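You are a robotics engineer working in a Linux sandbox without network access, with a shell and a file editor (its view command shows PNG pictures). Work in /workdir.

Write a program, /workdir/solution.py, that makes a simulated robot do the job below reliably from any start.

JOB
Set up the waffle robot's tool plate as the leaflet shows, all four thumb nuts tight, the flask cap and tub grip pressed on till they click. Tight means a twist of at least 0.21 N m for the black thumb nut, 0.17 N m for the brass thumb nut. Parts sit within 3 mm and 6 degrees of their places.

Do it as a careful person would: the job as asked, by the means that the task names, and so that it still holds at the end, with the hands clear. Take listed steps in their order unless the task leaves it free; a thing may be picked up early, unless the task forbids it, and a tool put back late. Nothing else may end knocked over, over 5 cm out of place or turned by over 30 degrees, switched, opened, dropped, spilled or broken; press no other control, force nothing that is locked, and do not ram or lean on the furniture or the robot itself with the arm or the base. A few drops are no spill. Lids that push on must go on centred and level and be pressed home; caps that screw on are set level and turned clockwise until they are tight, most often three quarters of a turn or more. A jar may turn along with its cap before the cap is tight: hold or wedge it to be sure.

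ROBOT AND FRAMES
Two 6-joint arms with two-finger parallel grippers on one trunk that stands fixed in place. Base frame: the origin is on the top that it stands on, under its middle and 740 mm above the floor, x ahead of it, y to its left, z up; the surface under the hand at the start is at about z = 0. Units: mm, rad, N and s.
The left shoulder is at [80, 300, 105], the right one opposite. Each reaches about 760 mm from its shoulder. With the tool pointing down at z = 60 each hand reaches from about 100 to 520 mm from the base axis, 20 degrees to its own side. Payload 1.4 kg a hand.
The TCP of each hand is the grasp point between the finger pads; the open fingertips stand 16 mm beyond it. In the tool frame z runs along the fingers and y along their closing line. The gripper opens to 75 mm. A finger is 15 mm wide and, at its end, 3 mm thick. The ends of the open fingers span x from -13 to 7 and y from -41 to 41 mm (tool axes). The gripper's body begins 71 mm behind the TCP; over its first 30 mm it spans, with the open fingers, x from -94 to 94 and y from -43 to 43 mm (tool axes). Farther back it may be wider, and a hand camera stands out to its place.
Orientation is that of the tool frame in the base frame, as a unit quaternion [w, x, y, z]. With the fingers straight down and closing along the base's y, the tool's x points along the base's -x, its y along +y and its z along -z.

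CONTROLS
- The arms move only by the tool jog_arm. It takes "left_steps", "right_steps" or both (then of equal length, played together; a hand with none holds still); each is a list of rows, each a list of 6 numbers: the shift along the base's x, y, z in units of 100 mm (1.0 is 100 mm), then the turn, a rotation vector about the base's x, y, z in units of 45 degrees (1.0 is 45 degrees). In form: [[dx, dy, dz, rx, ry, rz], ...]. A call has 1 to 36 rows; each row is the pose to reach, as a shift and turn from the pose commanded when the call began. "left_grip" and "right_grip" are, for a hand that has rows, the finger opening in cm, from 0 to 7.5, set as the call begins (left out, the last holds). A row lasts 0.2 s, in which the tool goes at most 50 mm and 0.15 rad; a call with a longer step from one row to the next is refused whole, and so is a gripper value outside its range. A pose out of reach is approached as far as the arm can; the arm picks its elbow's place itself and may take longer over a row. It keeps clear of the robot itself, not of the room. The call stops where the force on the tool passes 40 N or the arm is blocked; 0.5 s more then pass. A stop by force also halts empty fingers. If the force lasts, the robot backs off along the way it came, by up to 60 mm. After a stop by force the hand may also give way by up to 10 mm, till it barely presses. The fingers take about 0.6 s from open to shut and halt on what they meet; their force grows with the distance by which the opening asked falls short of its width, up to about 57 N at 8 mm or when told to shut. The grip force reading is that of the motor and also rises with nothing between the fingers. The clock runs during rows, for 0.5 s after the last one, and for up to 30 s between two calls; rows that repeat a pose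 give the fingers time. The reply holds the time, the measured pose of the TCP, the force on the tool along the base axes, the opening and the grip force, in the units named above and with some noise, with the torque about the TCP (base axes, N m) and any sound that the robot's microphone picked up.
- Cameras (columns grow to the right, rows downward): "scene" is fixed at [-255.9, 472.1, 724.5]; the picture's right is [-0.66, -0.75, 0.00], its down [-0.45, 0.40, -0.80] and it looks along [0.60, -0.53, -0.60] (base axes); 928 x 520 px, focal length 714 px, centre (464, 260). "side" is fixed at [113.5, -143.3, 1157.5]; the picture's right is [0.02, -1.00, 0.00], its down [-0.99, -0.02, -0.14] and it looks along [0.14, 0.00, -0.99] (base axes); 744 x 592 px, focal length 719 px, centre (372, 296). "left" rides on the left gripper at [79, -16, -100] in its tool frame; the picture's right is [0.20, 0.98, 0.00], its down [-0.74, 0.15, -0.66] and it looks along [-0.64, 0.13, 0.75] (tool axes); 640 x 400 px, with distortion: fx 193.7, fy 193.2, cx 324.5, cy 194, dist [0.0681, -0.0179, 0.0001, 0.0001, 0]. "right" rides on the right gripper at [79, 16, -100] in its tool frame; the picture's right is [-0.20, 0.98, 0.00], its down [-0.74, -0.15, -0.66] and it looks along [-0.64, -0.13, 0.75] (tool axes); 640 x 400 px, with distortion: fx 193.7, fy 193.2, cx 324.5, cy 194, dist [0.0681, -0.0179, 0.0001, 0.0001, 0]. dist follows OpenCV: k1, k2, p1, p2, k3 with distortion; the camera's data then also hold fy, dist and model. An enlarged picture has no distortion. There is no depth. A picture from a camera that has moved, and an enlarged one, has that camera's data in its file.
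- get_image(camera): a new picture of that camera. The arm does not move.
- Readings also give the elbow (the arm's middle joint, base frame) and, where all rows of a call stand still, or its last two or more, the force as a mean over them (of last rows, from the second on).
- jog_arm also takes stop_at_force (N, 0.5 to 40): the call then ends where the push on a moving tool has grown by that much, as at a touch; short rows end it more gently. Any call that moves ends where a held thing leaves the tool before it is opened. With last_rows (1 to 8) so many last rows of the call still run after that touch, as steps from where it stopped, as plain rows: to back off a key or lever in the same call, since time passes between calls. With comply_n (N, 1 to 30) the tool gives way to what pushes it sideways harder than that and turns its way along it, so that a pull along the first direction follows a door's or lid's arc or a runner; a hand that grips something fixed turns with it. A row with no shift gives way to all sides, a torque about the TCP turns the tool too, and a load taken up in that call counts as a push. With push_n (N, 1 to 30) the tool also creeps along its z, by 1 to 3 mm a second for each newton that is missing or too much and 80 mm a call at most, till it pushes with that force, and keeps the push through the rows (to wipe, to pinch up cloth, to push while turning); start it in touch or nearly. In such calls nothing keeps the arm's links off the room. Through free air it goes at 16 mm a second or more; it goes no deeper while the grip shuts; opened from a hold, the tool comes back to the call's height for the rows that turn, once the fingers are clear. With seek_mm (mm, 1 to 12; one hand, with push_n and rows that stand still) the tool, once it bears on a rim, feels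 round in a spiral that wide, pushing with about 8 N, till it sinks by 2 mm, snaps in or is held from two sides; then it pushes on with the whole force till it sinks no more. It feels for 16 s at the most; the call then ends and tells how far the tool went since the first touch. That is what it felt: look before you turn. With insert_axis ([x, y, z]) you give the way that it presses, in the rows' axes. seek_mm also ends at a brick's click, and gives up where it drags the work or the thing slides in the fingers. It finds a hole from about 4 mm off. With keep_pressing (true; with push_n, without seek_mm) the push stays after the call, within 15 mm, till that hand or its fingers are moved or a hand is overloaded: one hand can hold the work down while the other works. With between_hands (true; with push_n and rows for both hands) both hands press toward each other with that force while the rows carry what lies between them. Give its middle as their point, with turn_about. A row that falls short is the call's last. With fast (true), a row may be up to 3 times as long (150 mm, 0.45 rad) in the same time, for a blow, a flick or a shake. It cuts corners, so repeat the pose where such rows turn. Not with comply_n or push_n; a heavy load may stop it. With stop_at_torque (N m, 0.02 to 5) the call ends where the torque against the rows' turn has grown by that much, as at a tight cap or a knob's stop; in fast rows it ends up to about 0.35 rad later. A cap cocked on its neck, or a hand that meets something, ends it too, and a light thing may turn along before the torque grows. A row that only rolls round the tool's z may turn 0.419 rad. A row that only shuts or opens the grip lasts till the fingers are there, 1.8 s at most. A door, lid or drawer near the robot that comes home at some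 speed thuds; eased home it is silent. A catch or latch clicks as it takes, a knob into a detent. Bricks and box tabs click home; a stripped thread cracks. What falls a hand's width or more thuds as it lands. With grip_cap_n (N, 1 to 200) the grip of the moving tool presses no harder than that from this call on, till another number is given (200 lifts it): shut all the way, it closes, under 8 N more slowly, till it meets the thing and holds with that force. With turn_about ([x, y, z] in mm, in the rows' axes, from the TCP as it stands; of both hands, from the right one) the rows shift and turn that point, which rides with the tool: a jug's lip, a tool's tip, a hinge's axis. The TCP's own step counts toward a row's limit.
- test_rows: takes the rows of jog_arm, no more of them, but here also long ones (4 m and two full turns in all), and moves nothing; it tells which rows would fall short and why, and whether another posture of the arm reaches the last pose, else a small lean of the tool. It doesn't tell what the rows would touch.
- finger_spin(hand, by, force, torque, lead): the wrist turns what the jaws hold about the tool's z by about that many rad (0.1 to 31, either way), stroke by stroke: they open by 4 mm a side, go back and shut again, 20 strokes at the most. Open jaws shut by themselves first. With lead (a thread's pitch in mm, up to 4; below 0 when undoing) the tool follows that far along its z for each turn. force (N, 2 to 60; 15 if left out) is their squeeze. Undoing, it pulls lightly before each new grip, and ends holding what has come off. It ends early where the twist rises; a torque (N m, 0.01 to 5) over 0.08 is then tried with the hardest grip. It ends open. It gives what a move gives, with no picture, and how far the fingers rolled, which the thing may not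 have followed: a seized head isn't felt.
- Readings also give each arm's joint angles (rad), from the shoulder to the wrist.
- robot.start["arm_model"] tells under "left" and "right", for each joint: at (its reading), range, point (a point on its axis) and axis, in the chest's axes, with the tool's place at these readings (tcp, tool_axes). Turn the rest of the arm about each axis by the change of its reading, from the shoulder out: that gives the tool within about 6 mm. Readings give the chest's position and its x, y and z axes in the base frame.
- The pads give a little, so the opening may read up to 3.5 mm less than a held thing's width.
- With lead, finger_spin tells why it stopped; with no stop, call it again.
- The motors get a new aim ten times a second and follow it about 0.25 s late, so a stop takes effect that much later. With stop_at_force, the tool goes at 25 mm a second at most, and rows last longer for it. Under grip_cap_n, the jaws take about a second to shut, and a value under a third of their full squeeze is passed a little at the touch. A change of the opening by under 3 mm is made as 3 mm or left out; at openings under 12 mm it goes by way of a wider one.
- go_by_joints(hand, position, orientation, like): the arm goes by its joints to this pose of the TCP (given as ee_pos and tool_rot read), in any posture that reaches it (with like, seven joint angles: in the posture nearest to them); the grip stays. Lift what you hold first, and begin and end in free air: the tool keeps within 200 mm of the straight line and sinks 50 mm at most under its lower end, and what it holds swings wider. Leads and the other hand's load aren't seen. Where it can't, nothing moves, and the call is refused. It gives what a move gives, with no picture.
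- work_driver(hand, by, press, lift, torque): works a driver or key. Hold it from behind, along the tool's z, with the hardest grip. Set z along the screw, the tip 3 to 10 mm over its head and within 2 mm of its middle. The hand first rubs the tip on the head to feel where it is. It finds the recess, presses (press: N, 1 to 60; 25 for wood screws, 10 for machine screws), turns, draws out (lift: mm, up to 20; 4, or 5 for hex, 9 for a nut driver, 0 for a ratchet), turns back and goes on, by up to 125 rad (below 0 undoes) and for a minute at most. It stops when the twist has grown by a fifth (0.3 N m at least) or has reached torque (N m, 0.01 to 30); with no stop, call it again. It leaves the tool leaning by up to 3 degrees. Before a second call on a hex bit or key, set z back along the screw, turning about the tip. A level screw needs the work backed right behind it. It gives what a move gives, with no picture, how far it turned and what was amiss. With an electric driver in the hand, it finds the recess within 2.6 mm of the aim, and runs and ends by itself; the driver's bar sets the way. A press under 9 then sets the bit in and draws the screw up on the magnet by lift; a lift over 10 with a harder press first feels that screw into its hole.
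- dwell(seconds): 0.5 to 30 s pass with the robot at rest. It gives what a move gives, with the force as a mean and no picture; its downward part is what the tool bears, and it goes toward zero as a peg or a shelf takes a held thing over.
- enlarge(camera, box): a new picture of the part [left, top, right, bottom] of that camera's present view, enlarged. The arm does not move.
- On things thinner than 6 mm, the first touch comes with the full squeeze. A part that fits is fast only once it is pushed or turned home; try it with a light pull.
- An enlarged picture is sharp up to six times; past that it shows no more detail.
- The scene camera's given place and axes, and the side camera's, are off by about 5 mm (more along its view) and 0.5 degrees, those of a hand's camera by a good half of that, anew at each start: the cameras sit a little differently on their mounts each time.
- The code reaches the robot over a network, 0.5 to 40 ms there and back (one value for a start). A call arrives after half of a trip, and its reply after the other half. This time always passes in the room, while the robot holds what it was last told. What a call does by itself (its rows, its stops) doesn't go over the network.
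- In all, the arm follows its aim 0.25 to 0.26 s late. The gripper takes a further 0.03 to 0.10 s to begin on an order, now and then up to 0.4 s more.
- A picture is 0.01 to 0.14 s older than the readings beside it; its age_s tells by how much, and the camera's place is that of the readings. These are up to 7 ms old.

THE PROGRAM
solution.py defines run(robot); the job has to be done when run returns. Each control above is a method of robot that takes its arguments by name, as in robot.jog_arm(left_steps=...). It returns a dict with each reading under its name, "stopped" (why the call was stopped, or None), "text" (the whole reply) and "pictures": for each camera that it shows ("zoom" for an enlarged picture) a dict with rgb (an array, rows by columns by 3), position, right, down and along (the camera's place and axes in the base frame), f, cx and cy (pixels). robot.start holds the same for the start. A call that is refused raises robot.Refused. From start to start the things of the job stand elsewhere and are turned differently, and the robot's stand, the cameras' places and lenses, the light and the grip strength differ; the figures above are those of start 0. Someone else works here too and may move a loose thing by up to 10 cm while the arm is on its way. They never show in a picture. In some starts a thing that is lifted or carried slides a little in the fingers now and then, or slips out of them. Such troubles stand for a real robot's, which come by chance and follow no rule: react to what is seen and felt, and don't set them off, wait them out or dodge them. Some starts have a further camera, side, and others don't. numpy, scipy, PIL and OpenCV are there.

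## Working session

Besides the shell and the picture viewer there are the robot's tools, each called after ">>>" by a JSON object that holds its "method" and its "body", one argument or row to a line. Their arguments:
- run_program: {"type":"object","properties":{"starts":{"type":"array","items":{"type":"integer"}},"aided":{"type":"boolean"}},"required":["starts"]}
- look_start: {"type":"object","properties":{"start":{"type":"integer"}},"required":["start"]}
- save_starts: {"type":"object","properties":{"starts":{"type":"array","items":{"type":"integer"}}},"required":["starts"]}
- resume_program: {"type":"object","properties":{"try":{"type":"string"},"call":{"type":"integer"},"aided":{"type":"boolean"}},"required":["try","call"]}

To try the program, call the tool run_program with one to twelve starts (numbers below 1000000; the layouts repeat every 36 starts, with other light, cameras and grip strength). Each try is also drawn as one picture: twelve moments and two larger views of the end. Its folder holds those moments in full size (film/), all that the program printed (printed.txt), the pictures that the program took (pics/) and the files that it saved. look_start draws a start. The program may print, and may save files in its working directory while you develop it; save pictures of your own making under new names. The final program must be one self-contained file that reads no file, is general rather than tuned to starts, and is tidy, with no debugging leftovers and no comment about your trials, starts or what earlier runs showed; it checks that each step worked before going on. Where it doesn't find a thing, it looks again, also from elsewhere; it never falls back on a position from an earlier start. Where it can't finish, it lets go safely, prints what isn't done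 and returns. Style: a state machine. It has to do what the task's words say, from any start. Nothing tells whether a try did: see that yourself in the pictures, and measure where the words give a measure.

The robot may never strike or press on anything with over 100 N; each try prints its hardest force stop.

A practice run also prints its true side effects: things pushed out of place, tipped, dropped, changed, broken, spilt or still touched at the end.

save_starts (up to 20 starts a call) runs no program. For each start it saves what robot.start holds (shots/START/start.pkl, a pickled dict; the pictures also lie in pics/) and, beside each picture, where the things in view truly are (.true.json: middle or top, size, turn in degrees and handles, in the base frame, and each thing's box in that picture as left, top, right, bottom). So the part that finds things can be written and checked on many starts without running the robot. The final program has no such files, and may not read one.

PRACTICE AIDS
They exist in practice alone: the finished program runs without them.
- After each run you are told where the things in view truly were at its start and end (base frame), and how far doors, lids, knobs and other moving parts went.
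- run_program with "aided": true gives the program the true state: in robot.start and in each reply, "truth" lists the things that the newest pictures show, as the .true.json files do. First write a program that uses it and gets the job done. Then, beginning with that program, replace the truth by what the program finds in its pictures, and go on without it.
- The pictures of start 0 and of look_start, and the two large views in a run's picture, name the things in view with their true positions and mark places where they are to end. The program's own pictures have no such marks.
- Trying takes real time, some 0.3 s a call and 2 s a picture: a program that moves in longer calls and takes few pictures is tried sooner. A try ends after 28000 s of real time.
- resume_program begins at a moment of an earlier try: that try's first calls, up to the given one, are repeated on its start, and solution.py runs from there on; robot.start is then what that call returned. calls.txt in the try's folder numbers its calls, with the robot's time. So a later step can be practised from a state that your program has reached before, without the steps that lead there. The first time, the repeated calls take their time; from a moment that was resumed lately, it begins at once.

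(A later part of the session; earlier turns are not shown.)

View /workdir/tmp/a.png

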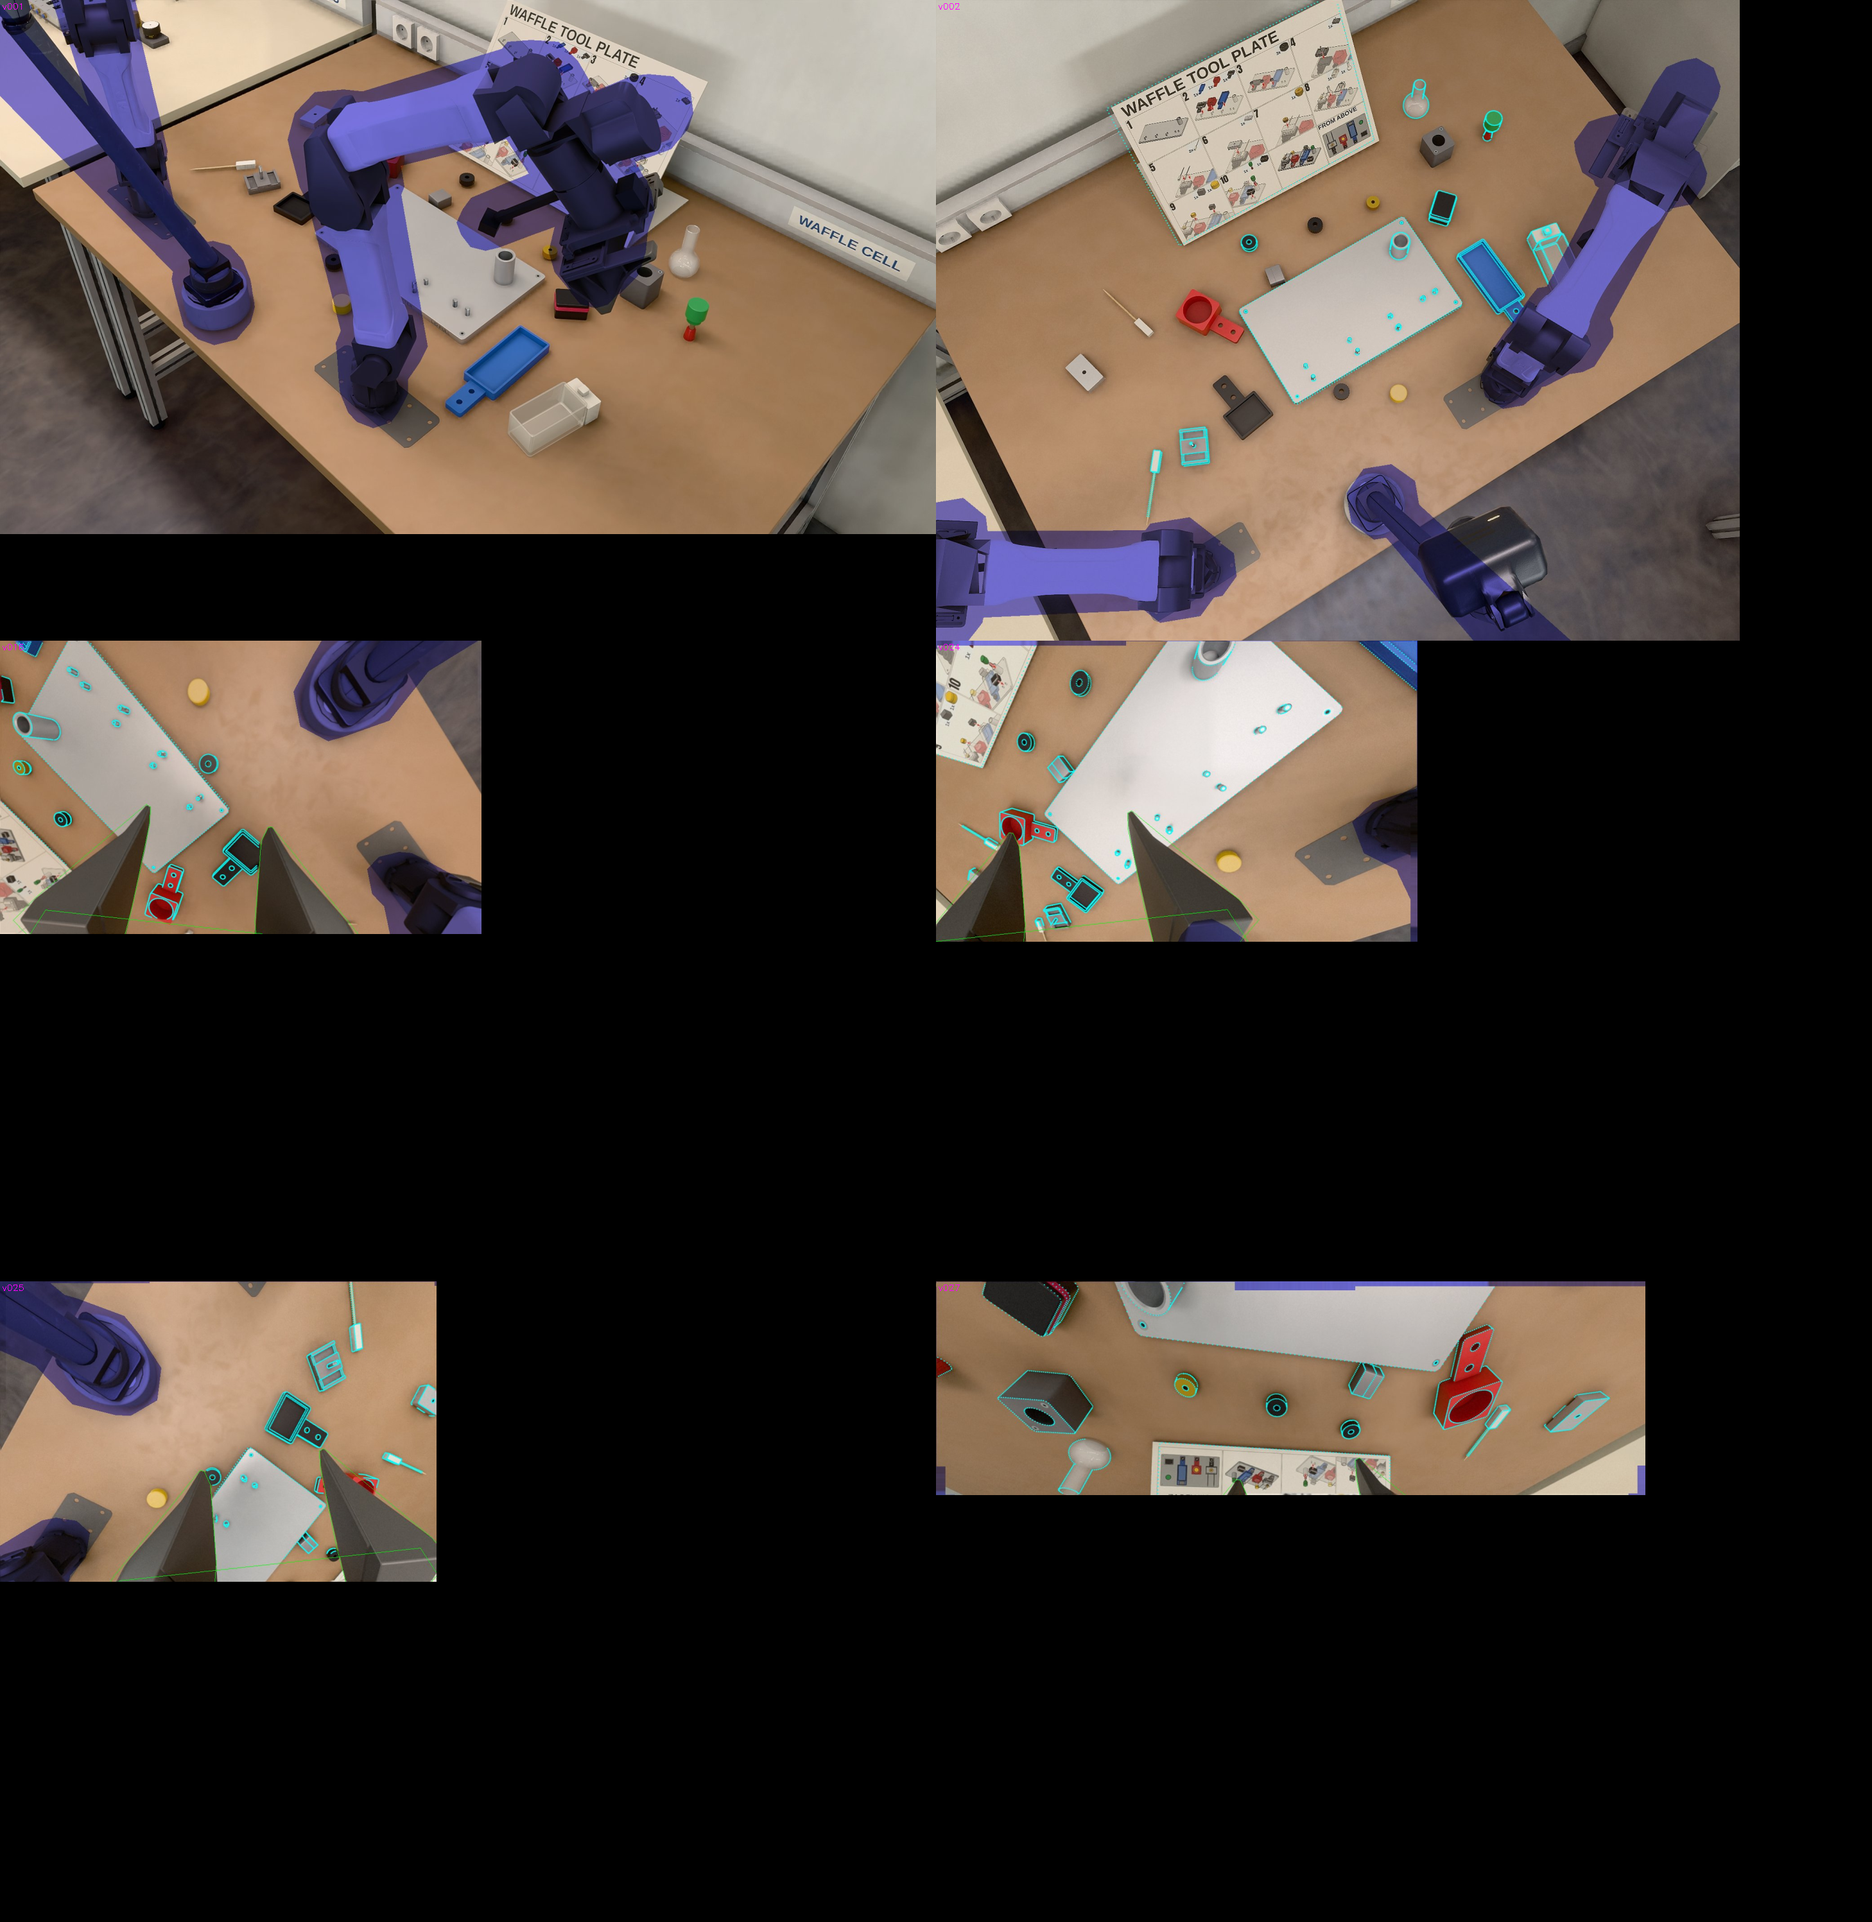

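```bash
cd /workdir; cat src/i_rig.py; cat src/d_views.py | sed -n 1,140p
```

```text
from h_planner import *

# --------------------------------------------------------------------------------------- rig

ROW_UNITS = np.repeat([100.0, np.pi / 4], 3)
DEAD_BANDS = np.array([0.05, 0.12, 0.1, 0.15, 0.19, 0.26]) * DEG
PARK = (-60, -8, -18, -8, 0, 0)


class Slipped(Exception):
    """The load has left the fingers."""


class Blocked(Exception):
    """A move through what should be free air was stopped."""


def distorted(picture, rays):
    """The pixels of a camera at which rays (x / z and y / z) arrive."""
    k1, k2 = picture.get('dist', (0, 0))[:2]
    square = np.minimum((rays ** 2).sum(-1, keepdims=True), 3.5)
    return rays * (1 + k1 * square + k2 * square ** 2) * picture['f'] + (picture['cx'], picture['cy'])


def spaced(start, poses, fast):
    """The poses, with more between any two that lie too far apart for one row."""
    result = []
    for before, pose in zip([start, *poses], poses):
        twist = twist_between(before, pose)
        count = int(max(norm(twist[:3]) / 48, norm(twist[3:]) / 0.145) / (3 if fast else 1)) + 1
        result += [nudged(before, twist * (i + 1) / count) for i in range(count)]
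    return result


def rows_from(start, poses):
    """The rows of a call that leads from the commanded pose through these poses."""
    rows = np.array([twist_between(start, pose) for pose in poses])
    for before, row in zip(rows, rows[1:]):
        if row[3:] @ before[3:] < -4:
            row[3:] -= 2 * np.pi * unit(row[3:])
    return (rows / ROW_UNITS).tolist()


class Servo:
    """Leads an arm's commands so that its soft, sticky joints end at the readings asked for.

    Each joint trails its command by a sag and, along its way, by a dead band. Both are learnt.
    """

    def __init__(self, hand, pose):
        self.hand, self.command, self.ways = hand, pose, np.zeros(6)
        self.trails = np.c_[np.zeros(6), DEAD_BANDS]
        self.cov = np.array([np.diag([0.3 * DEG, 0.4 * band]) ** 2 for band in DEAD_BANDS])

    def lead(self, start, rows):
        """The poses to command for rows of joint readings."""
        poses = []
        for before, joints in zip([start, *rows], rows):
            self.ways = np.clip(self.ways + (joints - before) / (0.06 * DEG), -1, 1)
            self.cov[:, 0, 0] += (0.012 * DEG) ** 2 + (0.3 * DEG) ** 2 * norm(joints - before)
            poses.append(tool_pose(self.hand, joints + self.trails[:, 0] + self.trails[:, 1] * self.ways))
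        return poses

    def learn(self, joints):
        """Takes in the readings at the end of a move through free air."""
        shares = np.c_[np.ones(6), self.ways]
        misses = solve_joints(self.hand, self.command)[0] - joints - (shares * self.trails).sum(1)
        shared = np.einsum('jab,jb->ja', self.cov, shares)
        gains = shared / ((shared * shares).sum(1, keepdims=True) + (0.07 * DEG) ** 2)
        self.trails += gains * misses[:, None]
        self.trails[:, 1] = np.clip(self.trails[:, 1], 0, 3 * DEAD_BANDS)
        self.cov -= gains[:, :, None] * shared[:, None]

    def restart(self, pose):
        """After a stop, the robot goes on from its measured pose."""
        self.command, self.ways = pose, np.zeros(6)
        self.cov[:, 0, 0] += (0.2 * DEG) ** 2


class Rig:
    """The robot's arms and cameras, kept in step with the world."""

    def __init__(self, robot):
        self.robot, self.reply, self.lenses = robot, robot.start, robot.start['pictures']
        self.fixed_cameras = [camera for camera in self.lenses if camera not in SIDES]
        self.servos = {hand: Servo(hand, read_pose(robot.start, hand)) for hand in SIDES}
        self.camera_shifts = {hand: [] for hand in SIDES}
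        self.world = World(self.fixed_cameras, {hand: self.readings(hand) for hand in SIDES})
        self.fingers_seen, self.parked, self.clicked = set(), set(), False
        self.moving, self.goal = None, np.eye(4)  # the hand that moved last, and where it was bound

    def gap(self, hand):
        return self.reply[hand + '_finger_gap']

    def readings(self, hand):
        return solve_joints(hand, read_pose(self.reply, hand))[0]

    def load(self, hand):
        return next((body for body in self.world.found() if body.hand == hand), None)

    def note(self, reply):
        """Takes in the readings and sounds of a reply."""
        self.reply = reply
        heard = reply['text'].partition('heard:')[2]
        self.clicked |= 'click' in heard or 'snap' in heard
        for hand in SIDES:
            self.world.follow(hand, self.readings(hand))

    def play(self, hand, rows, touching=False, opening=None, **options):
        """Takes an arm through rows of joint readings. Tells whether it got to their end."""
        self.moving = hand
        self.parked.discard(hand)
        servo, start = self.servos[hand], self.world.joints[hand]
        commands = spaced(servo.command, servo.lead(start, rows), options.get('fast'))
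        if opening is not None:
            options[hand + '_grip'] = float(opening) / 10
            commands.insert(0, servo.command)
        for call in np.array_split(commands, (len(commands) + 35) // 36):
            options[hand + '_steps'] = rows_from(servo.command, call)
            self.note(self.robot.jog_arm(**options))
            servo.command, load = call[-1], self.load(hand)
            stopped = self.reply['stopped'] or 'out of reach' in self.reply['text']
            if stopped:
                servo.restart(read_pose(self.reply, hand))
            if load and self.gap(hand) < load.width - 6:
                raise Slipped
            if stopped and touching:
                return False
            if stopped:
                if not self.reply['stopped']:
                    self.retreat(hand, np.array([start, *rows]))
                raise Blocked
        if not touching:
            miss = norm((read_pose(self.reply, hand) - tool_pose(hand, rows[-1]))[:3, 3])
            if miss > 10 and norm(self.reply[hand + '_force']) > 12:
                raise Blocked
            servo.learn(self.readings(hand))
        return True

    def retreat(self, hand, rows):
        """Goes back along rows that the arm could not follow to their end."""
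        self.play(hand, rows[:max(norm(rows - self.world.joints[hand]).argmin(), 1)][::-1], True)

    def follow(self, hand, way, stride, sweep, **options):
        """Goes through a list of joint readings in rows of at most so many mm and rad."""
        way = np.r_[[self.world.joints[hand]], way]
        fine = np.vstack([np.linspace(start, end, int(abs(end - start).max() / 0.04) + 1, endpoint=False)
                          for start, end in zip(way, way[1:])] + [way[-1]])
        poses = [tool_pose(hand, joints) for joints in fine]
        twists = np.array([twist_between(*pair) for pair in zip(poses, poses[1:])])
        marks = np.r_[0, np.cumsum(np.maximum(norm(twists[:, :3]) / stride, norm(twists[:, 3:]) / sweep))]
        paces = np.ones(int(marks[-1]) + 1)
        if marks[-1] > 3 and stride > 15:
            paces = np.r_[0.3, 0.6, paces[2:], 0.6, 0.35, 0.15]
        rows = np.array([np.interp(np.cumsum(paces) / paces.sum() * marks[-1], marks, joint)
                         for joint in fine.T]).T
        return self.play(hand, rows, **options)

    def trace(self, hand, poses, stride=8, sweep=0.08, **options):
        """Takes the tool through true poses that lie close together."""
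        return self.follow(hand, [self.world.readings_for(hand, pose) for pose in poses], stride, sweep,
                           **options)

    def glide(self, hand, pose, stride=8, **options):
        return self.trace(hand, [pose], stride, **options)

    def settle(self, hand, pose, within):
        """Glides to a true pose and works off what the joints' friction leaves."""
        for _ in range(3):
            self.glide(hand, pose)
            error = twist_between(self.world.tool(hand), pose)
            if norm(error[:2]) < within and abs(error[2]) < 1.5 and norm(error[3:]) < 1.5 * within * DEG:
                break

    def rise(self, hand, height, **options):
        """Takes the tool straight up, leaning it where the arm needs that."""
        heights = np.linspace(0, height, int(height / 8) + 2)[1:]
        self.trace(hand, raised(self.world, hand, self.world.tool(hand)[None], heights)[0][0], **options)

    def make_room(self, hand):
        for other in SIDES:
            if other != hand:
                self.park(other)

    def can_swing(self, hand, joints, *onward):
        """Asks the robot whether it has room for the way to new joint readings, and on to more."""
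        self.make_room(hand)
        way = plan_way(self.world, hand, joints, OPEN, tallest(self.world.loose_parts()))
        way = [*way[np.linspace(0, len(way) - 1, 34 - len(onward)).astype(int)], *onward]
        rows = rows_from(self.servos[hand].command, [tool_pose(hand, each) for each in way])
        return 'would meet' not in self.robot.test_rows(**{hand + '_steps': rows})['text']

    def reaches(self, hand, pose, *onward):
        """Whether the robot has room for the tool to come down to a true pose, and on to more."""
        down = raised(self.world, hand, pose[None], [30, 15, 0])[1][0]
        return self.can_swing(hand, *down, *(self.world.readings_for(hand, each) for each in onward))

    def look_out(self, point, used=()):
        """Takes a hand to a good view of a point. Tells which hand."""
        for hand, joints in plan_lookouts(self.world, point, used)[:30]:
            if self.can_swing(hand, joints):
                self.swing(hand, joints)
                return hand
        raise Blocked

    def swing(self, hand, joints, floor=0.0):
        """Takes an arm over everything to new joint readings, with the other arm out of the way."""
        self.make_room(hand)
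        way = plan_way(self.world, hand, joints, self.gap(hand), floor)
        self.follow(hand, way, *((22, 0.11) if self.load(hand) else (32, 0.13)))

    def travel(self, hand, pose, above, floor=0.0):
        """Swings to a place straight over a true pose."""
        self.goal = pose
        self.swing(hand, raised(self.world, hand, pose[None], [above])[1][0, 0], floor)

    def descend(self, hand, pose, above, **options):
        """Comes straight down to a place over a true pose."""
        start = max((self.world.tool(hand) - pose)[2, 3], above)
        heights = np.linspace(start, above, int((start - above) / 10) + 2)[1:]
        self.trace(hand, raised(self.world, hand, pose[None], heights)[0][0], 14, **options)

    def park(self, hand):
        if hand not in self.parked:
            floor = tallest(self.world.loose_parts())
            way = plan_way(self.world, hand, posture(hand, PARK), self.gap(hand), floor)
            self.follow(hand, way, 36, 0.13)
            self.parked.add(hand)

    def open(self, hand, opening):
        self.play(hand, [], True, opening)

    def shut(self, hand, force):
        self.play(hand, [], True, 0, grip_cap_n=force)

    def look(self, camera, points, focal=0.0):
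        """A view of some points: one enlarged picture, or several for at least this focal length."""
        lens, world = self.lenses[camera], self.world
        size = np.array(lens['rgb'].shape[1::-1])
        pose = world.tool(camera) @ world.mount(camera) if camera in SIDES else picture_pose(lens)
        local = apply(inv(pose), points)
        rays = local[local[:, 2] > 25, :2] / local[local[:, 2] > 25, 2:]
        rays = rays[(abs(distorted(lens, rays) - size / 2) < size / 2).all(1)]
        if not len(rays):
            return None
        low, high = rays.min(0), rays.max(0)
        span = size / (focal or min(6 * lens['f'], *(size / (high - low + 1e-3))))
        counts = np.ceil((high - low) / span * 1.03 if focal else np.ones(2)).astype(int)
        whole = self.robot.get_image(camera=camera)['pictures'][camera] if counts.max() > 1 else None
        tiles = []
        for place in grid(*[np.linspace(0, 1, count) if count > 1 else [0.5] for count in counts]):
            start = low + (high - low - span) * place
            if ((rays >= start) & (rays <= start + span)).all(1).any():
                pixels = np.clip(distorted(lens, start + span * grid((0, 1), (0, 1))), 0, size)
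                box = [*pixels.min(0).tolist(), *pixels.max(0).tolist()]
                tiles.append(self.robot.enlarge(camera=camera, box=box)['pictures']['zoom'])
        return self._view(camera, stitch(whole, tiles) if whole else tiles[0])

    def _view(self, camera, picture):
        view, world = View(camera, picture), self.world
        if camera in SIDES:
            tool, shifts = view.given @ inv(camera_mount(camera)), self.camera_shifts[camera]
            shifts.append(read_pose(self.reply, camera)[:3, 3] - tool[:3, 3])
            view.joints = solve_joints(camera, shift(*np.median(shifts, 0)) @ tool)[0]
            world.follow(camera, view.joints)
            wide_open = self.gap(camera) > OPEN - 1
            if camera not in self.fingers_seen and wide_open and world.observe_fingers(view):
                self.fingers_seen.add(camera)
            back, half = inv(world.mount(camera)), self.gap(camera) / 2
            view.screens = [(PALM, back), *[(FINGERS[side], back @ shift(y=side * half)) for side in FINGERS]]
        world.aim(view)
        block_robot(view, {hand: world.links(hand) for hand in SIDES})
        return view
from c_shapes import *

# ------------------------------------------------------------------------------------- views

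SHADES = 32


def picture_pose(picture):
    axes = np.array([picture['right'], picture['down'], picture['along']], float).T
    left, _, right = np.linalg.svd(axes)
    return frame(left @ right, picture['position'])


def lens_matrix(picture):
    return np.array([[picture['f'], 0, picture['cx'] - 0.5],
                     [0, picture.get('fy', picture['f']), picture['cy'] - 0.5], [0, 0, 1]])


def undistorted(picture, focal, corner, size):
    """A window of an ideal camera, filled from a picture, and how deep in the picture each pixel lies."""
    ideal = lens_matrix({'f': focal, 'cx': -corner[0], 'cy': -corner[1]})
    u, v = cv2.initUndistortRectifyMap(lens_matrix(picture), np.array(picture.get('dist', np.zeros(5))),
                                       None, ideal, size.tolist(), cv2.CV_32F)
    height, width = picture['rgb'].shape[:2]
    rgb = cv2.remap(picture['rgb'], u, v, cv2.INTER_CUBIC, borderMode=cv2.BORDER_REPLICATE)
    return rgb, np.minimum(np.minimum(u, width - 1 - u, out=u), np.minimum(v, height - 1 - v, out=v))


def stitch(whole, tiles):
    """One undistorted picture from enlarged tiles, with the exposure of the whole picture."""
    focal = float(np.median([tile['f'] for tile in tiles]))
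    spans = np.array([(np.array([(0, 0), tile['rgb'].shape[1::-1]]) - (tile['cx'], tile['cy']))
                      * focal / tile['f'] for tile in tiles])
    corner = spans[:, 0].min(0)
    spans = (spans - corner).astype(int)
    backdrop, depth = undistorted(whole, focal, corner, spans[:, 1].max(0))
    result, weights = backdrop.copy(), np.full(depth.shape, 1e-3, np.float32)
    for tile, (start, end) in zip(tiles, spans):
        rgb, inside = undistorted(tile, focal, corner + start, end - start)
        window = np.s_[start[1]:end[1], start[0]:end[0]]
        shared = (inside > 0) & (depth[window] > 0) & (rgb[..., 0] < 240)
        gain = (backdrop[window][shared].sum(0) + 1) / (rgb[shared].sum(0) + 1)
        weight = np.clip(inside, 0, 30) ** 2
        result[window] = cv2.blendLinear(result[window], cv2.transform(rgb, np.diag(gain)),
                                         weights[window], weight)
        weights[window] += weight
    return dict(whole, rgb=result, f=focal, fy=focal, cx=-corner[0], cy=-corner[1],
                blank=(weights < 0.5) & (depth < 0))


class View:
    """An undistorted picture with the present estimate of its camera's pose."""

    def __init__(self, camera, picture):
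        self.camera = camera
        self.given = picture_pose(picture)
        self.pose = self.given
        self.focal, self.centre = picture['f'], lens_matrix(picture)[:2, 2]
        self.rgb = picture['rgb']
        self.size = np.array(self.rgb.shape[1::-1])
        self.blocked = picture.get('blank', np.zeros(self.rgb.shape[:2])).astype(np.uint8)
        self.screens = []  # (shape, pose in the camera's frame) of the camera's own hand
        self.cache = {}

    @property
    def eye(self):
        return self.pose[:3, 3]

    def project(self, points):
        """Pixels and depths of points."""
        local = (points - self.eye) @ self.pose[:3, :3]
        depth = np.maximum(local[..., 2], 1e-3)
        return local[..., :2] / depth[..., None] * self.focal + self.centre, depth

    def scale_at(self, point):
        """Pixels for each mm at a point."""
        return self.focal / max(self.project(point)[1], 30.0)

    def lookup(self, image, pixels):
        """The image's values at the pixels; it may be a reduced copy of the picture."""
        ratio = image.shape[1] / self.size[0]
        u = np.clip((pixels[..., 0] + 0.5) * ratio, 0, image.shape[1] - 1).astype(np.int32)
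        v = np.clip((pixels[..., 1] + 0.5) * ratio, 0, image.shape[0] - 1).astype(np.int32)
        return image.reshape(-1, *image.shape[2:]).take(v * image.shape[1] + u, 0)

    def within(self, pixels, margin=3):
        return ((pixels > margin) & (pixels < self.size - 1 - margin)).all(-1)

    def shows(self, points):
        """Which points lie in the picture, clear of the robot's arms."""
        pixels, depth = self.project(points)
        return self.within(pixels) & (depth > 20) & (self.lookup(self.blocked, pixels) == 0)

    def fill(self, image, corners, value=1):
        """Paints the outline of a convex solid."""
        pixels, depth = self.project(corners)
        pixels = np.clip(pixels[depth > 10], -3e4, 3e4)
        if len(pixels) > 2:
            cv2.fillConvexPoly(image, cv2.convexHull(pixels.round().astype(np.int32)), value)

    def smooth(self, sigma):
        """The blurred picture, with so many SHADES to each of its levels."""
        if ('smooth', sigma) not in self.cache:
            self.cache['smooth', sigma] = cv2.GaussianBlur(self.rgb * np.int16(SHADES), (0, 0), sigma)
        return self.cache['smooth', sigma]

    def agreement(self, pixels, normals, blur):
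        """How well the picture's edges agree, within a blur, with edges at each row of pixels."""
        x, y = normals.T
        doubled = np.c_[x * x - y * y, 2 * x * y].astype(np.float32) / (127 * len(normals))
        return self.lookup(self._edge_field(blur), pixels).reshape(len(pixels), -1) @ doubled.ravel()

    def _edge_field(self, blur):
        """Edges as vectors up to 127 long at twice their normal's angle, spread over some pixels."""
        level = int(np.clip(round(2 * np.log2(max(blur, 1.0))), 0, 11))
        if ('field', level) not in self.cache:
            sigma = 2 ** (level / 2)
            step = max(1, int(sigma / 2))
            image = cv2.resize(self._thin_edges().astype(np.float32), None, fx=1 / step, fy=1 / step,
                               interpolation=cv2.INTER_AREA)
            cv2.GaussianBlur(image, (0, 0), sigma / step, image)
            image /= np.maximum(0.4 / sigma, np.hypot(image[..., :1], image[..., 1:]) / 127)
            image[[0, -1]], image[:, [0, -1]] = 0, 0
            self.cache['field', level] = image.round(out=image).astype(np.int8)
        return self.cache['field', level]

    def _thin_edges(self):
        if 'thin' not in self.cache:
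            image = self.smooth(1.2)
            gains = 45 / (image.mean(2, np.float32, keepdims=True) * 0.05 + 4 * SHADES)
            gx, gy = (cv2.Sobel(image, -1, *order) for order in ((1, 0), (0, 1)))
            for slopes in (gx, gy):
                np.multiply(slopes, gains, out=slopes, casting='unsafe')
            thin = cv2.Canny(gx, gy, 50, 90, L2gradient=True)
            where = np.nonzero((thin > 0) & (self.blocked == 0))
            gx, gy = gx[where] / 200, gy[where] / 200
            xx, xy, yy = (gx * gx).sum(1), (gx * gy).sum(1), (gy * gy).sum(1)
            self.cache['thin'] = np.zeros((*thin.shape, 2), np.int8)
            self.cache['thin'][where] = 127 * np.c_[xx - yy, 2 * xy] / (xx + yy + 0.6)[:, None]
        return self.cache['thin']
```

```bash
cd /workdir; cat src/f_world.py
```

```text
from e_parts import *

# ------------------------------------------------------------------------------------- world
# The filter's state holds, for each arm, its joints' offset, slop, flex and play under load and a
# twist each for its base, its fingertips and its camera's mount; for each fixed camera a twist;
# and for each body a twist about its origin, in the axes of the table or of the hand holding it.

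OFFSET, SLOP, BASE, TIP, MOUNT = (slice(6 * i, 6 * i + 6) for i in (0, 1, 4, 5, 6))
SLOP_SIZE = np.array([0.13, 0.05, 0.06, 0.08, 0.1, 0.1]) * DEG
SLOP_TRAVEL = np.array([2, 15, 15, 10, 3, 3]) * DEG
ARM_ERRORS = np.r_[np.full(6, 2.5 * DEG), SLOP_SIZE, np.array([0, 0.05, 0.07, 0.15, 0.15, 0]) * DEG,
                   np.array([0, 0, 0, 0.15, 0.15, 0.1]) * DEG, 6, 6, 6, 0.4 * DEG, 0.4 * DEG, 0,
                   0.5, 0.3, 0.7, np.full(3, 0.1 * DEG), 3, 2.5, 3.5, np.full(3, 0.25 * DEG)]
CAMERA_ERRORS = np.r_[6, 6, 6, np.full(3, 0.6 * DEG)]
PADS = 8 * Z  # where the fingers press on a part, in the tool's frame


def spread(across, up, tilt, yaw):
    """Standard deviations of a twist, from mm and degrees."""
    return np.array([across, across, up, tilt * DEG, tilt * DEG, yaw * DEG])


@dataclass(eq=False)
class Body:
    kind: Kind
    slot: slice
    local: np.ndarray = None  # its pose on the table or in the hand; None while it is not found
    hand: str = None
    width: float = 0.0  # of the place where it is held
    sway: float = 0.0  # how far it may have swung about the fingers' closing line
    misses: int = 0  # pictures in a row that should have shown it and did not
    loose: bool = False  # it may have moved since it was last seen
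    merit: float = 0.0  # how convincing its best sighting was
    sure: bool = False  # a second picture has borne it out
    fitted: bool = False
    pinned: bool = False  # it is fitted and cannot leave its place
    clicked: bool = False  # it was heard to snap home
    doubted: bool = False  # it seems to be in its place, but what lies on it says otherwise
    hunted: bool = False  # a search from several sides has put it where it is
    lead: np.ndarray = None  # the pose near which to look for it when it has gone missing
    fell: bool = False  # it went missing from some height, so it may have turned over


class World:
    """What is known of the bodies' poses and of the robot's errors."""

    def __init__(self, fixed_cameras, joints):
        sizes = [ARM_ERRORS] * 2 + [CAMERA_ERRORS] * len(fixed_cameras)
        ends = np.cumsum([len(size) for size in sizes]).tolist()
        self.slots = {name: slice(start, end)
                      for name, start, end in zip([*SIDES, *fixed_cameras], [0] + ends, ends)}
        kinds = [kind for kind in KINDS.values() for _ in range(kind.count)]
        self.bodies = [Body(kind, slice(ends[-1] + 6 * i, ends[-1] + 6 * i + 6))
                       for i, kind in enumerate(kinds)]
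        self.fingers = {hand: Body(OPEN_FINGERS, slice(-6, None), np.eye(4), hand) for hand in SIDES}
        self.errors = np.zeros(ends[-1])
        self.cov = np.diag(np.r_[np.concatenate(sizes), np.zeros(6 * len(kinds) + 6)] ** 2)
        self.joints = dict(joints)
        self.shunned = []  # hands, and poses that they could not get to

    def named(self, name):
        return [body for body in self.bodies if body.kind.name == name]

    def found(self):
        return [body for body in self.bodies if body.local is not None]

    def missing(self):
        return [body for body in self.bodies if body.local is None]

    def loose_parts(self):
        return [body for body in self.bodies if not body.kind.fixed and not body.fitted]

    def floor(self, points):
        """The height of the plate or the table at one or many points."""
        plate = self.named('plate')[0].local
        if plate is None:
            return 0 * points[..., 2]
        return PLATE_TOP * (abs(apply(inv(plate), points)[..., :2]) < (175, 100)).all(-1)

    def settled(self, kind, pose):
        """The nearest pose in which a part lies on the table or on the plate."""
        level = kind.levelled(pose)
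        return shift(z=self.floor(apply(pose, kind.shape.middle)) - lowest(kind.shape, level)) @ level

    def follow(self, hand, joints):
        """Takes new joint readings; the slop of a joint that has moved is partly forgotten."""
        kept = np.exp(-abs(joints - self.joints[hand]) / SLOP_TRAVEL)
        index = np.arange(len(self.cov))[self.slots[hand]][SLOP]
        self.errors[index] *= kept
        self.cov[index] *= kept[:, None]
        self.cov[:, index] *= kept
        self.cov[index, index] += (1 - kept ** 2) * SLOP_SIZE ** 2
        self.joints[hand] = joints

    def joint_errors(self, hand, joints):
        errors = self.errors[self.slots[hand]]
        torques = gravity_torques(link_frames(hand, joints + errors[OFFSET]))
        loads = np.array([np.ones(6), np.ones(6), torques, np.tanh(torques / 0.05)])
        return (errors[:24].reshape(4, 6) * loads).sum(0), loads

    def base(self, hand):
        return about(shoulder(hand), self.errors[self.slots[hand]][BASE])

    def tip(self, hand):
        return nudged(np.eye(4), self.errors[self.slots[hand]][TIP])

    def mount(self, hand):
        return nudged(camera_mount(hand), self.errors[self.slots[hand]][MOUNT])

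    def links(self, hand, joints=None):
        """The true frames of an arm's links and tool."""
        joints = self.joints[hand] if joints is None else joints
        frames = self.base(hand) @ link_frames(hand, joints + self.joint_errors(hand, joints)[0])
        frames[-1] = frames[-1] @ self.tip(hand)
        return frames

    def tool(self, hand, joints=None):
        return self.links(hand, joints)[-1]

    def solve(self, hand, poses):
        """The joint readings for true tool poses, roughly, and their distance from the limits."""
        offsets = self.errors[self.slots[hand]][OFFSET]
        return solve_joints(hand, inv(self.base(hand)) @ poses @ inv(self.tip(hand)), offsets)

    def readings_for(self, hand, pose):
        """The joint readings at which the tool truly has this pose."""
        joints = self.solve(hand, pose)[0]
        offsets = self.errors[self.slots[hand]][OFFSET]
        return joints + offsets - self.joint_errors(hand, joints)[0]

    def _tool_rows(self, hand, joints, point):
        """How the state moves a point that rides with the tool."""
        frames = self.links(hand, joints)
        axes = np.einsum('jab,jb->ja', frames[:6, :3, :3], JOINT_AXES)
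        by_joint = np.c_[np.cross(axes, point - frames[:6, :3, 3]), axes].T
        rows = np.zeros((6, len(self.cov)))
        own = rows[:, self.slots[hand]]
        own[:, :24] = np.hstack([by_joint * load for load in self.joint_errors(hand, joints)[1]])
        own[:, BASE] = lever(point - shoulder(hand))
        own[:, TIP] = lever(point - frames[-1, :3, 3]) @ both(frames[-1])
        return frames[-1], rows

    def _camera_rows(self, view, point):
        if view.camera not in SIDES:
            pose = nudged(view.given, self.errors[self.slots[view.camera]])
            rows = np.zeros((6, len(self.cov)))
            rows[:, self.slots[view.camera]] = lever(point - pose[:3, 3])
            return pose, rows
        tool, rows = self._tool_rows(view.camera, view.joints, point)
        pose = tool @ self.mount(view.camera)
        rows[:, self.slots[view.camera]][:, MOUNT] = lever(point - pose[:3, 3]) @ both(tool)
        return pose, rows

    def _body_rows(self, body, point):
        tool, rows = np.eye(4), np.zeros((6, len(self.cov)))
        if body.hand:
            tool, rows = self._tool_rows(body.hand, self.joints[body.hand], point)
        rows[:, body.slot] = lever(point - apply(tool, body.local[:3, 3])) @ both(tool)
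        return rows

    def pose(self, body):
        return self.tool(body.hand) @ body.local if body.hand else body.local

    def aim(self, view):
        """Gives a view the best estimate of its camera's pose."""
        view.pose = self._camera_rows(view, np.zeros(3))[0]

    def table_doubt(self, view, point):
        """How uncertain the table's height and slope at a point are, as a camera sees them."""
        rows = self._camera_rows(view, point)[1] * np.array([0, 0, 1, 1, 1, 0])[:, None]
        return rows @ self.cov @ rows.T

    def _define(self, body, local, rows, deviations):
        """Gives a body a new pose that depends on the state as the rows say."""
        shared = rows @ self.cov
        own = shared @ rows.T + body.kind.doubt(local, deviations)
        self.cov[body.slot], self.cov[:, body.slot] = shared, shared.T
        self.cov[body.slot, body.slot] = own
        body.local, body.misses, body.loose, body.hunted = local, 0, True, False

    def put(self, body, pose, deviations, beside=None):
        """Sets a body on the table, or relative to another body."""
        rows = self._body_rows(beside, pose[:3, 3]) if beside else np.zeros((6, len(self.cov)))
        body.hand = None
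        self._define(body, pose, rows, deviations)

    def take(self, body, hand, pose, deviations):
        """Makes a body, which is at this pose, ride with a hand."""
        tool, tool_rows = self._tool_rows(hand, self.joints[hand], pose[:3, 3])
        rows = both(tool).T @ (self._body_rows(body, pose[:3, 3]) - tool_rows)
        body.hand, body.sway = hand, 30 * DEG
        body.fell = body.clicked = body.doubted = False
        self._define(body, inv(tool) @ pose, rows, deviations)

    def loosen(self, body, deviations):
        self.cov[body.slot, body.slot] += body.kind.doubt(body.local, deviations)
        body.loose = True

    def jostle(self, point):
        """Allows for a touch having shifted the parts round a point in their seats."""
        for body in self.found():
            if body.fitted and body.kind.play and norm(body.local[:2, 3] - point[:2]) < 65:
                shifts = spread(0.4, 0.05, 0.2, 0.5) * body.kind.play
                self.cov[body.slot, body.slot] += body.kind.doubt(body.local, shifts)

    def forget(self, body):
        body.lead = self.pose(body)
        body.fell |= body.hand is not None or lowest(body.kind.shape, body.lead) > PLATE_TOP + 2
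        body.local = body.hand = None
        body.fitted = body.pinned = False

    def _correct(self, change):
        self.errors += change[:len(self.errors)]
        for body in self.found():
            body.local = nudged(body.local, change[body.slot])

    def _sight_rows(self, view, body):
        """A body's pose, and how the state moves its middle relative to a camera."""
        pose = self.pose(body)
        middle = apply(pose, body.kind.shape.middle)
        view.pose, camera_rows = self._camera_rows(view, middle)
        return pose, middle, self._body_rows(body, middle) - camera_rows

    def _absorb(self, view, body, fit, gate):
        """Updates the state with a fit, unless the surprise is beyond the gate."""
        shape, (pose, middle, rows) = body.kind.shape, self._sight_rows(view, body)
        seen = inv(view.pose) @ fit.motion @ pose @ shift(*shape.middle)
        sight = middle - view.eye
        bias = np.diag(np.r_[np.full(3, 0.08), np.full(3, 0.12 / shape.radius)] ** 2)
        bias[:3, :3] += np.outer(sight, sight) * (0.15 / shape.radius) ** 2
        bias *= 1 + 3 / view.scale_at(middle) ** 2
        damping = np.linalg.inv(np.eye(6) + fit.information @ bias)
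        information, pull = damping @ fit.information, damping @ fit.pull
        total = np.zeros(len(self.cov))
        for attempt in range(3):
            gap = twist_between(pose @ shift(*shape.middle), view.pose @ seen) + rows @ total
            wanted = pull + information @ gap
            shared = self.cov @ rows.T
            expected = rows @ shared
            gain = np.linalg.inv(np.eye(6) + information @ expected)
            if attempt == 0:
                answer = gain @ wanted
                rest = gap - expected @ answer
                surprise = answer @ expected @ answer + rest @ information @ rest + 2 * rest @ pull
                if surprise > gate:
                    return False
            change = shared @ gain @ wanted - total
            self._correct(change)
            total += change
            pose, middle, rows = self._sight_rows(view, body)
            if abs(change[:len(self.errors)]).max() < 0.5:
                break
        self.cov -= shared @ gain @ information @ shared.T
        self.cov = (self.cov + self.cov.T) / 2
        body.misses, body.loose = 0, False
        return True

    def shown_edges(self, view, body, motion=UPRIGHT):
        """The edges of a body that a view shows, or would show after a motion."""
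        others = [(other.kind.shape, self.pose(other)) for other in self.found() if other is not body]
        return moved(visible_edges(view, body.kind.shape, motion @ self.pose(body), others), inv(motion))

    def _register(self, view, body, edges, widen):
        """The common motion of the edges of bodies at rest. A surprising one means slop in the arm."""
        _, middle, rows = self._sight_rows(view, body)
        cov = rows @ self.cov @ rows.T
        broad = widen * cov + np.diag(spread(1.2, 0.8, 0.2, 0.2) ** 2)
        fit = refine(view, edges, middle, broad, search(view, edges, middle, broad), (1.5, 1.0))
        twist = twist_between(shift(*middle), fit.motion @ shift(*middle))
        cov += np.diag(spread(0.2, 0.3, 0.2, 0.2) ** 2)
        surprise = twist @ np.linalg.solve(np.eye(6) + fit.information @ cov, fit.information @ twist)
        if view.camera in SIDES and fit.support > 0.7 and surprise > 12:
            index = np.arange(len(self.cov))[self.slots[view.camera]][SLOP]
            self.cov[index, index] += (2.5 * SLOP_SIZE) ** 2
        return fit.motion if fit.support > 0.6 else None

    def _measure_all(self, view, edges, settled, widen=1):
        """Fits the bodies that have these edges, beginning with those at rest."""
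        first, supports, together = {body: self.pose(body) for body in edges}, {}, None
        if settled:
            together = self._register(view, settled[0], np.vstack([edges[body] for body in settled]), widen)
        for body in settled + [body for body in edges if body not in settled]:
            now = moved(edges[body], self.pose(body) @ inv(first[body]))
            supports[body] = self._measure(view, body, now, together if body in settled else None)
            if supports[body] >= body.kind.support:
                together = None
        return supports

    def _vagueness(self, view, body, edges):
        """How uncertain (mm) it is where a view shows a body's edges."""
        _, middle, rows = self._sight_rows(view, body)
        return edge_spread(view, edges, middle, rows @ self.cov @ rows.T) / view.scale_at(middle)

    def observe(self, view):
        """Refines everything with a picture. Tells how well it showed each body in it.

        One poor fit can mislead a camera whose place is still vague. That is undone and tried anew.
        """
        self.aim(view)
        edges = {body: self.shown_edges(view, body) for body in self.found() if body.kind.core}
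        order = sorted(edges, key=lambda body: (body.loose, body.hand is not None, -len(edges[body])))
        edges = {body: edges[body] for body in order if len(edges[body]) >= 20}
        settled = [body for body in edges if not body.loose and not body.hand]
        if len(settled) < 3 or self._vagueness(view, settled[0], edges[settled[0]]) < 10:
            return self._measure_all(view, edges, settled)
        errors, cov, bodies = self.errors.copy(), self.cov.copy(), [copy.copy(body) for body in self.bodies]
        for lead, widen in enumerate((1, 2, 4, 1.4, 3)):
            supports = self._measure_all(view, edges, settled[lead:] + settled[:lead], widen)
            if np.median([supports[body] for body in settled]) > 0.65:
                return supports
            self.errors, self.cov = errors.copy(), cov.copy()
            for body, before in zip(self.bodies, bodies):
                vars(body).update(vars(before))
        self.aim(view)
        return {}

    def measure(self, view, body, motion=None):
        """Refines everything with one body, which may be known to be seen after a motion."""
        edges = self.shown_edges(view, body)
        return self._measure(view, body, edges, motion) if len(edges) >= 20 else 0.0

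    def observe_fingers(self, view):
        """Learns how a camera sits on its hand from the open fingers' outline."""
        body = self.fingers[view.camera]
        pose = self._sight_rows(view, body)[0]
        edges = moved(body.kind.shape.creases[:, :6], pose)
        support = self._measure(view, body, edges[view.shows(edges[:, :3])], None)
        return support >= body.kind.support

    def _jolt(self, body):
        """The covariance of a sudden move: a slide between the fingers, or a push."""
        if body.hand:
            arm = lever(body.local[:3, 3] - PADS)
            return arm @ body.kind.doubt(body.local, np.r_[3.5, 0.8, 3.5, 2 * DEG, 8 * DEG, 2 * DEG]) @ arm.T
        lying = lowest(body.kind.shape, body.local) < self.floor(body.local[:3, 3]) + 1.5
        return body.kind.doubt(body.local, spread(3, 0.5, 0.5, 4) if lying else spread(2.5, 2, 2.5, 4))

    def _measure(self, view, body, edges, motion):
        """Fits one body. If it is not where it should be, looks whether it has moved a little."""
        (pose, middle, rows), kind = self._sight_rows(view, body), body.kind
        cov = rows @ self.cov @ rows.T + kind.doubt(pose, spread(0.2, 0.2, 0.1, 0.1))
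        if motion is None:
            start = search(view, edges, middle, cov)
        else:
            start = twist_between(shift(*middle), motion @ shift(*middle))
        fit = refine(view, edges, middle, cov, start)
        shown = len(edges) / len(kind.shape.edges(apply(inv(pose), view.eye))[0])
        steady = kind.fixed or body.pinned or len(edges) < 40 or shown < 0.3
        clear = steady or fit.support > kind.support + 0.35
        if clear and fit.support >= kind.support and self._absorb(view, body, fit, 30):
            return fit.support
        if not steady:
            jolt = self._jolt(body)
            cov += rows[:, body.slot] @ jolt @ rows[:, body.slot].T
            start = search(view, edges, middle, cov)
            again = refine(view, edges, middle, cov, start)
            edges = self.shown_edges(view, body, again.motion)
            if len(edges) >= 20:
                again = refine(view, edges, middle, cov, start)
            if not clear and fit.support >= max(kind.support, again.support - 0.1):
                if self._absorb(view, body, fit, 30):
                    return fit.support
            if again.support >= max(kind.support + 0.1, fit.support - 0.02):
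                self.cov[body.slot, body.slot] += jolt
                if self._absorb(view, body, again, 60):
                    return again.support
        body.misses += shown > 0.6 and view.scale_at(middle) > 0.7
        return min(fit.support, kind.support - 0.01)
```

```bash
cd /workdir; ls dev; ls -t tmp/*.py | head -40 | tr '\n' ' '; ls runs/058_start149/pics | head -60 | tr '\n' ' '; cat runs/058_start149/pics/005_zoom.json; head -30 runs/058_start149/calls.txt | cut -c1-150; df -h /workdir | tail -1; ls -d runs/05[0-8]* | wc -l; for d in runs/05[0-8]*; do echo -n "$(basename $d):$(ls $d/pics 2>/dev/null | wc -l) "; done
```

```text
__pycache__
arm0.py
build.py
cal0.py
cfg.json
data.py
ed.py
fing0.py
fing1.py
fit0.py
fit1.py
fixlead.py
hand0.py
hooks.py
kin.py
load.py
mod0.py
rect.py
selfcol.py
twist.py
vis.py
tmp/mcreg.py tmp/e63.py tmp/e62.py tmp/s_look.py tmp/e61.py tmp/cover2.py tmp/cover.py tmp/t84.py tmp/ats.py tmp/t90.py tmp/built.py tmp/e60.py tmp/unused.py tmp/tw.py tmp/e.py tmp/mem2.py tmp/mem.py tmp/mc2.py tmp/lay.py tmp/t.py tmp/presses.py tmp/miss.py tmp/q.py tmp/e1.py tmp/sc.py tmp/mc.py tmp/t1.py tmp/p.py tmp/fallback_042.py tmp/self3.py tmp/self2.py tmp/self1.py tmp/s1.py tmp/slides.py tmp/chk.py tmp/e2.py tmp/sc2.py tmp/ins.py tmp/x0.py tmp/sup.py 000_left.json 000_left.png 000_right.json 000_right.png 000_scene.json 000_scene.png 000_side.json 000_side.png 004_scene.json 004_scene.png 005_zoom.json 005_zoom.png 006_zoom.json 006_zoom.png 007_zoom.json 007_zoom.png 008_zoom.json 008_zoom.png 009_zoom.json 009_zoom.png 010_zoom.json 010_zoom.png 011_zoom.json 011_zoom.png 012_zoom.json 012_zoom.png 013_zoom.json 013_zoom.png 014_side.json 014_side.png 016_zoom.json 016_zoom.png 017_zoom.json 017_zoom.png 018_zoom.json 018_zoom.png 019_zoom.json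 019_zoom.png 020_zoom.json 020_zoom.png 021_zoom.json 021_zoom.png 022_zoom.json 022_zoom.png 023_zoom.json 023_zoom.png 024_zoom.json 024_zoom.png 027_left.json 027_left.png 028_zoom.json 028_zoom.png 029_zoom.json 029_zoom.png 030_zoom.json 030_zoom.png 031_zoom.json 031_zoom.png 034_left.json 034_left.png {"position": [-449.2, -891.5, 965.7], "right": [0.7134, -0.7007, 0.0], "down": [-0.4532, -0.4614, -0.7627], "along": [0.5345, 0.5441, -0.6467], "f": 1909.8, "cx": 912.6, "cy": 510.6, "age_s": 0.091}1 4.5 s jog_arm
2 8.2 s jog_arm
3 8.2 s get_image
4 8.3 s enlarge
5 8.3 s enlarge
6 8.4 s enlarge
7 8.4 s enlarge
8 8.5 s enlarge
9 8.6 s enlarge
10 8.6 s enlarge
11 8.7 s enlarge
12 8.7 s enlarge
13 22.2 s get_image
14 22.2 s enlarge
15 22.3 s enlarge
16 22.3 s enlarge
17 22.4 s enlarge
18 22.4 s enlarge
19 22.5 s enlarge
20 22.6 s enlarge
21 22.6 s enlarge
22 22.7 s enlarge
23 33.6 s jog_arm
24 33.6 s get_image
25 33.7 s enlarge
26 33.7 s enlarge
27 33.8 s enlarge
28 33.8 s enlarge
29 43.8 s jog_arm
30 43.8 s get_image
/dev/vda        252G   27G   55G  33% /
48
050_start53:956 051_start52:82 052_start53:20 053_start52:40 054_start72:548 054_start73:560 054_start74:46 054_start75:640 054_start76:616 054_start77:552 054_start78:546 054_start79:574 054_start80:742 054_start81:586 054_start82:546 054_start83:644 055_start74:682 055_start76:564 055_start84:644 055_start85:542 055_start86:510 055_start87:542 055_start88:560 055_start89:542 055_start90:412 055_start91:2116 056_start76:326 056_start91:382 057_start108:102 057_start110:150 057_start111:122 057_start113:112 057_start115:100 057_start117:122 057_start119:122 057_start121:134 057_start123:122 057_start127:178 058_start144:504 058_start147:596 058_start149:1778 058_start151:518 058_start153:392 058_start155:524 058_start84:566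 058_start85:514 058_start90:544 058_start91:1334 
```

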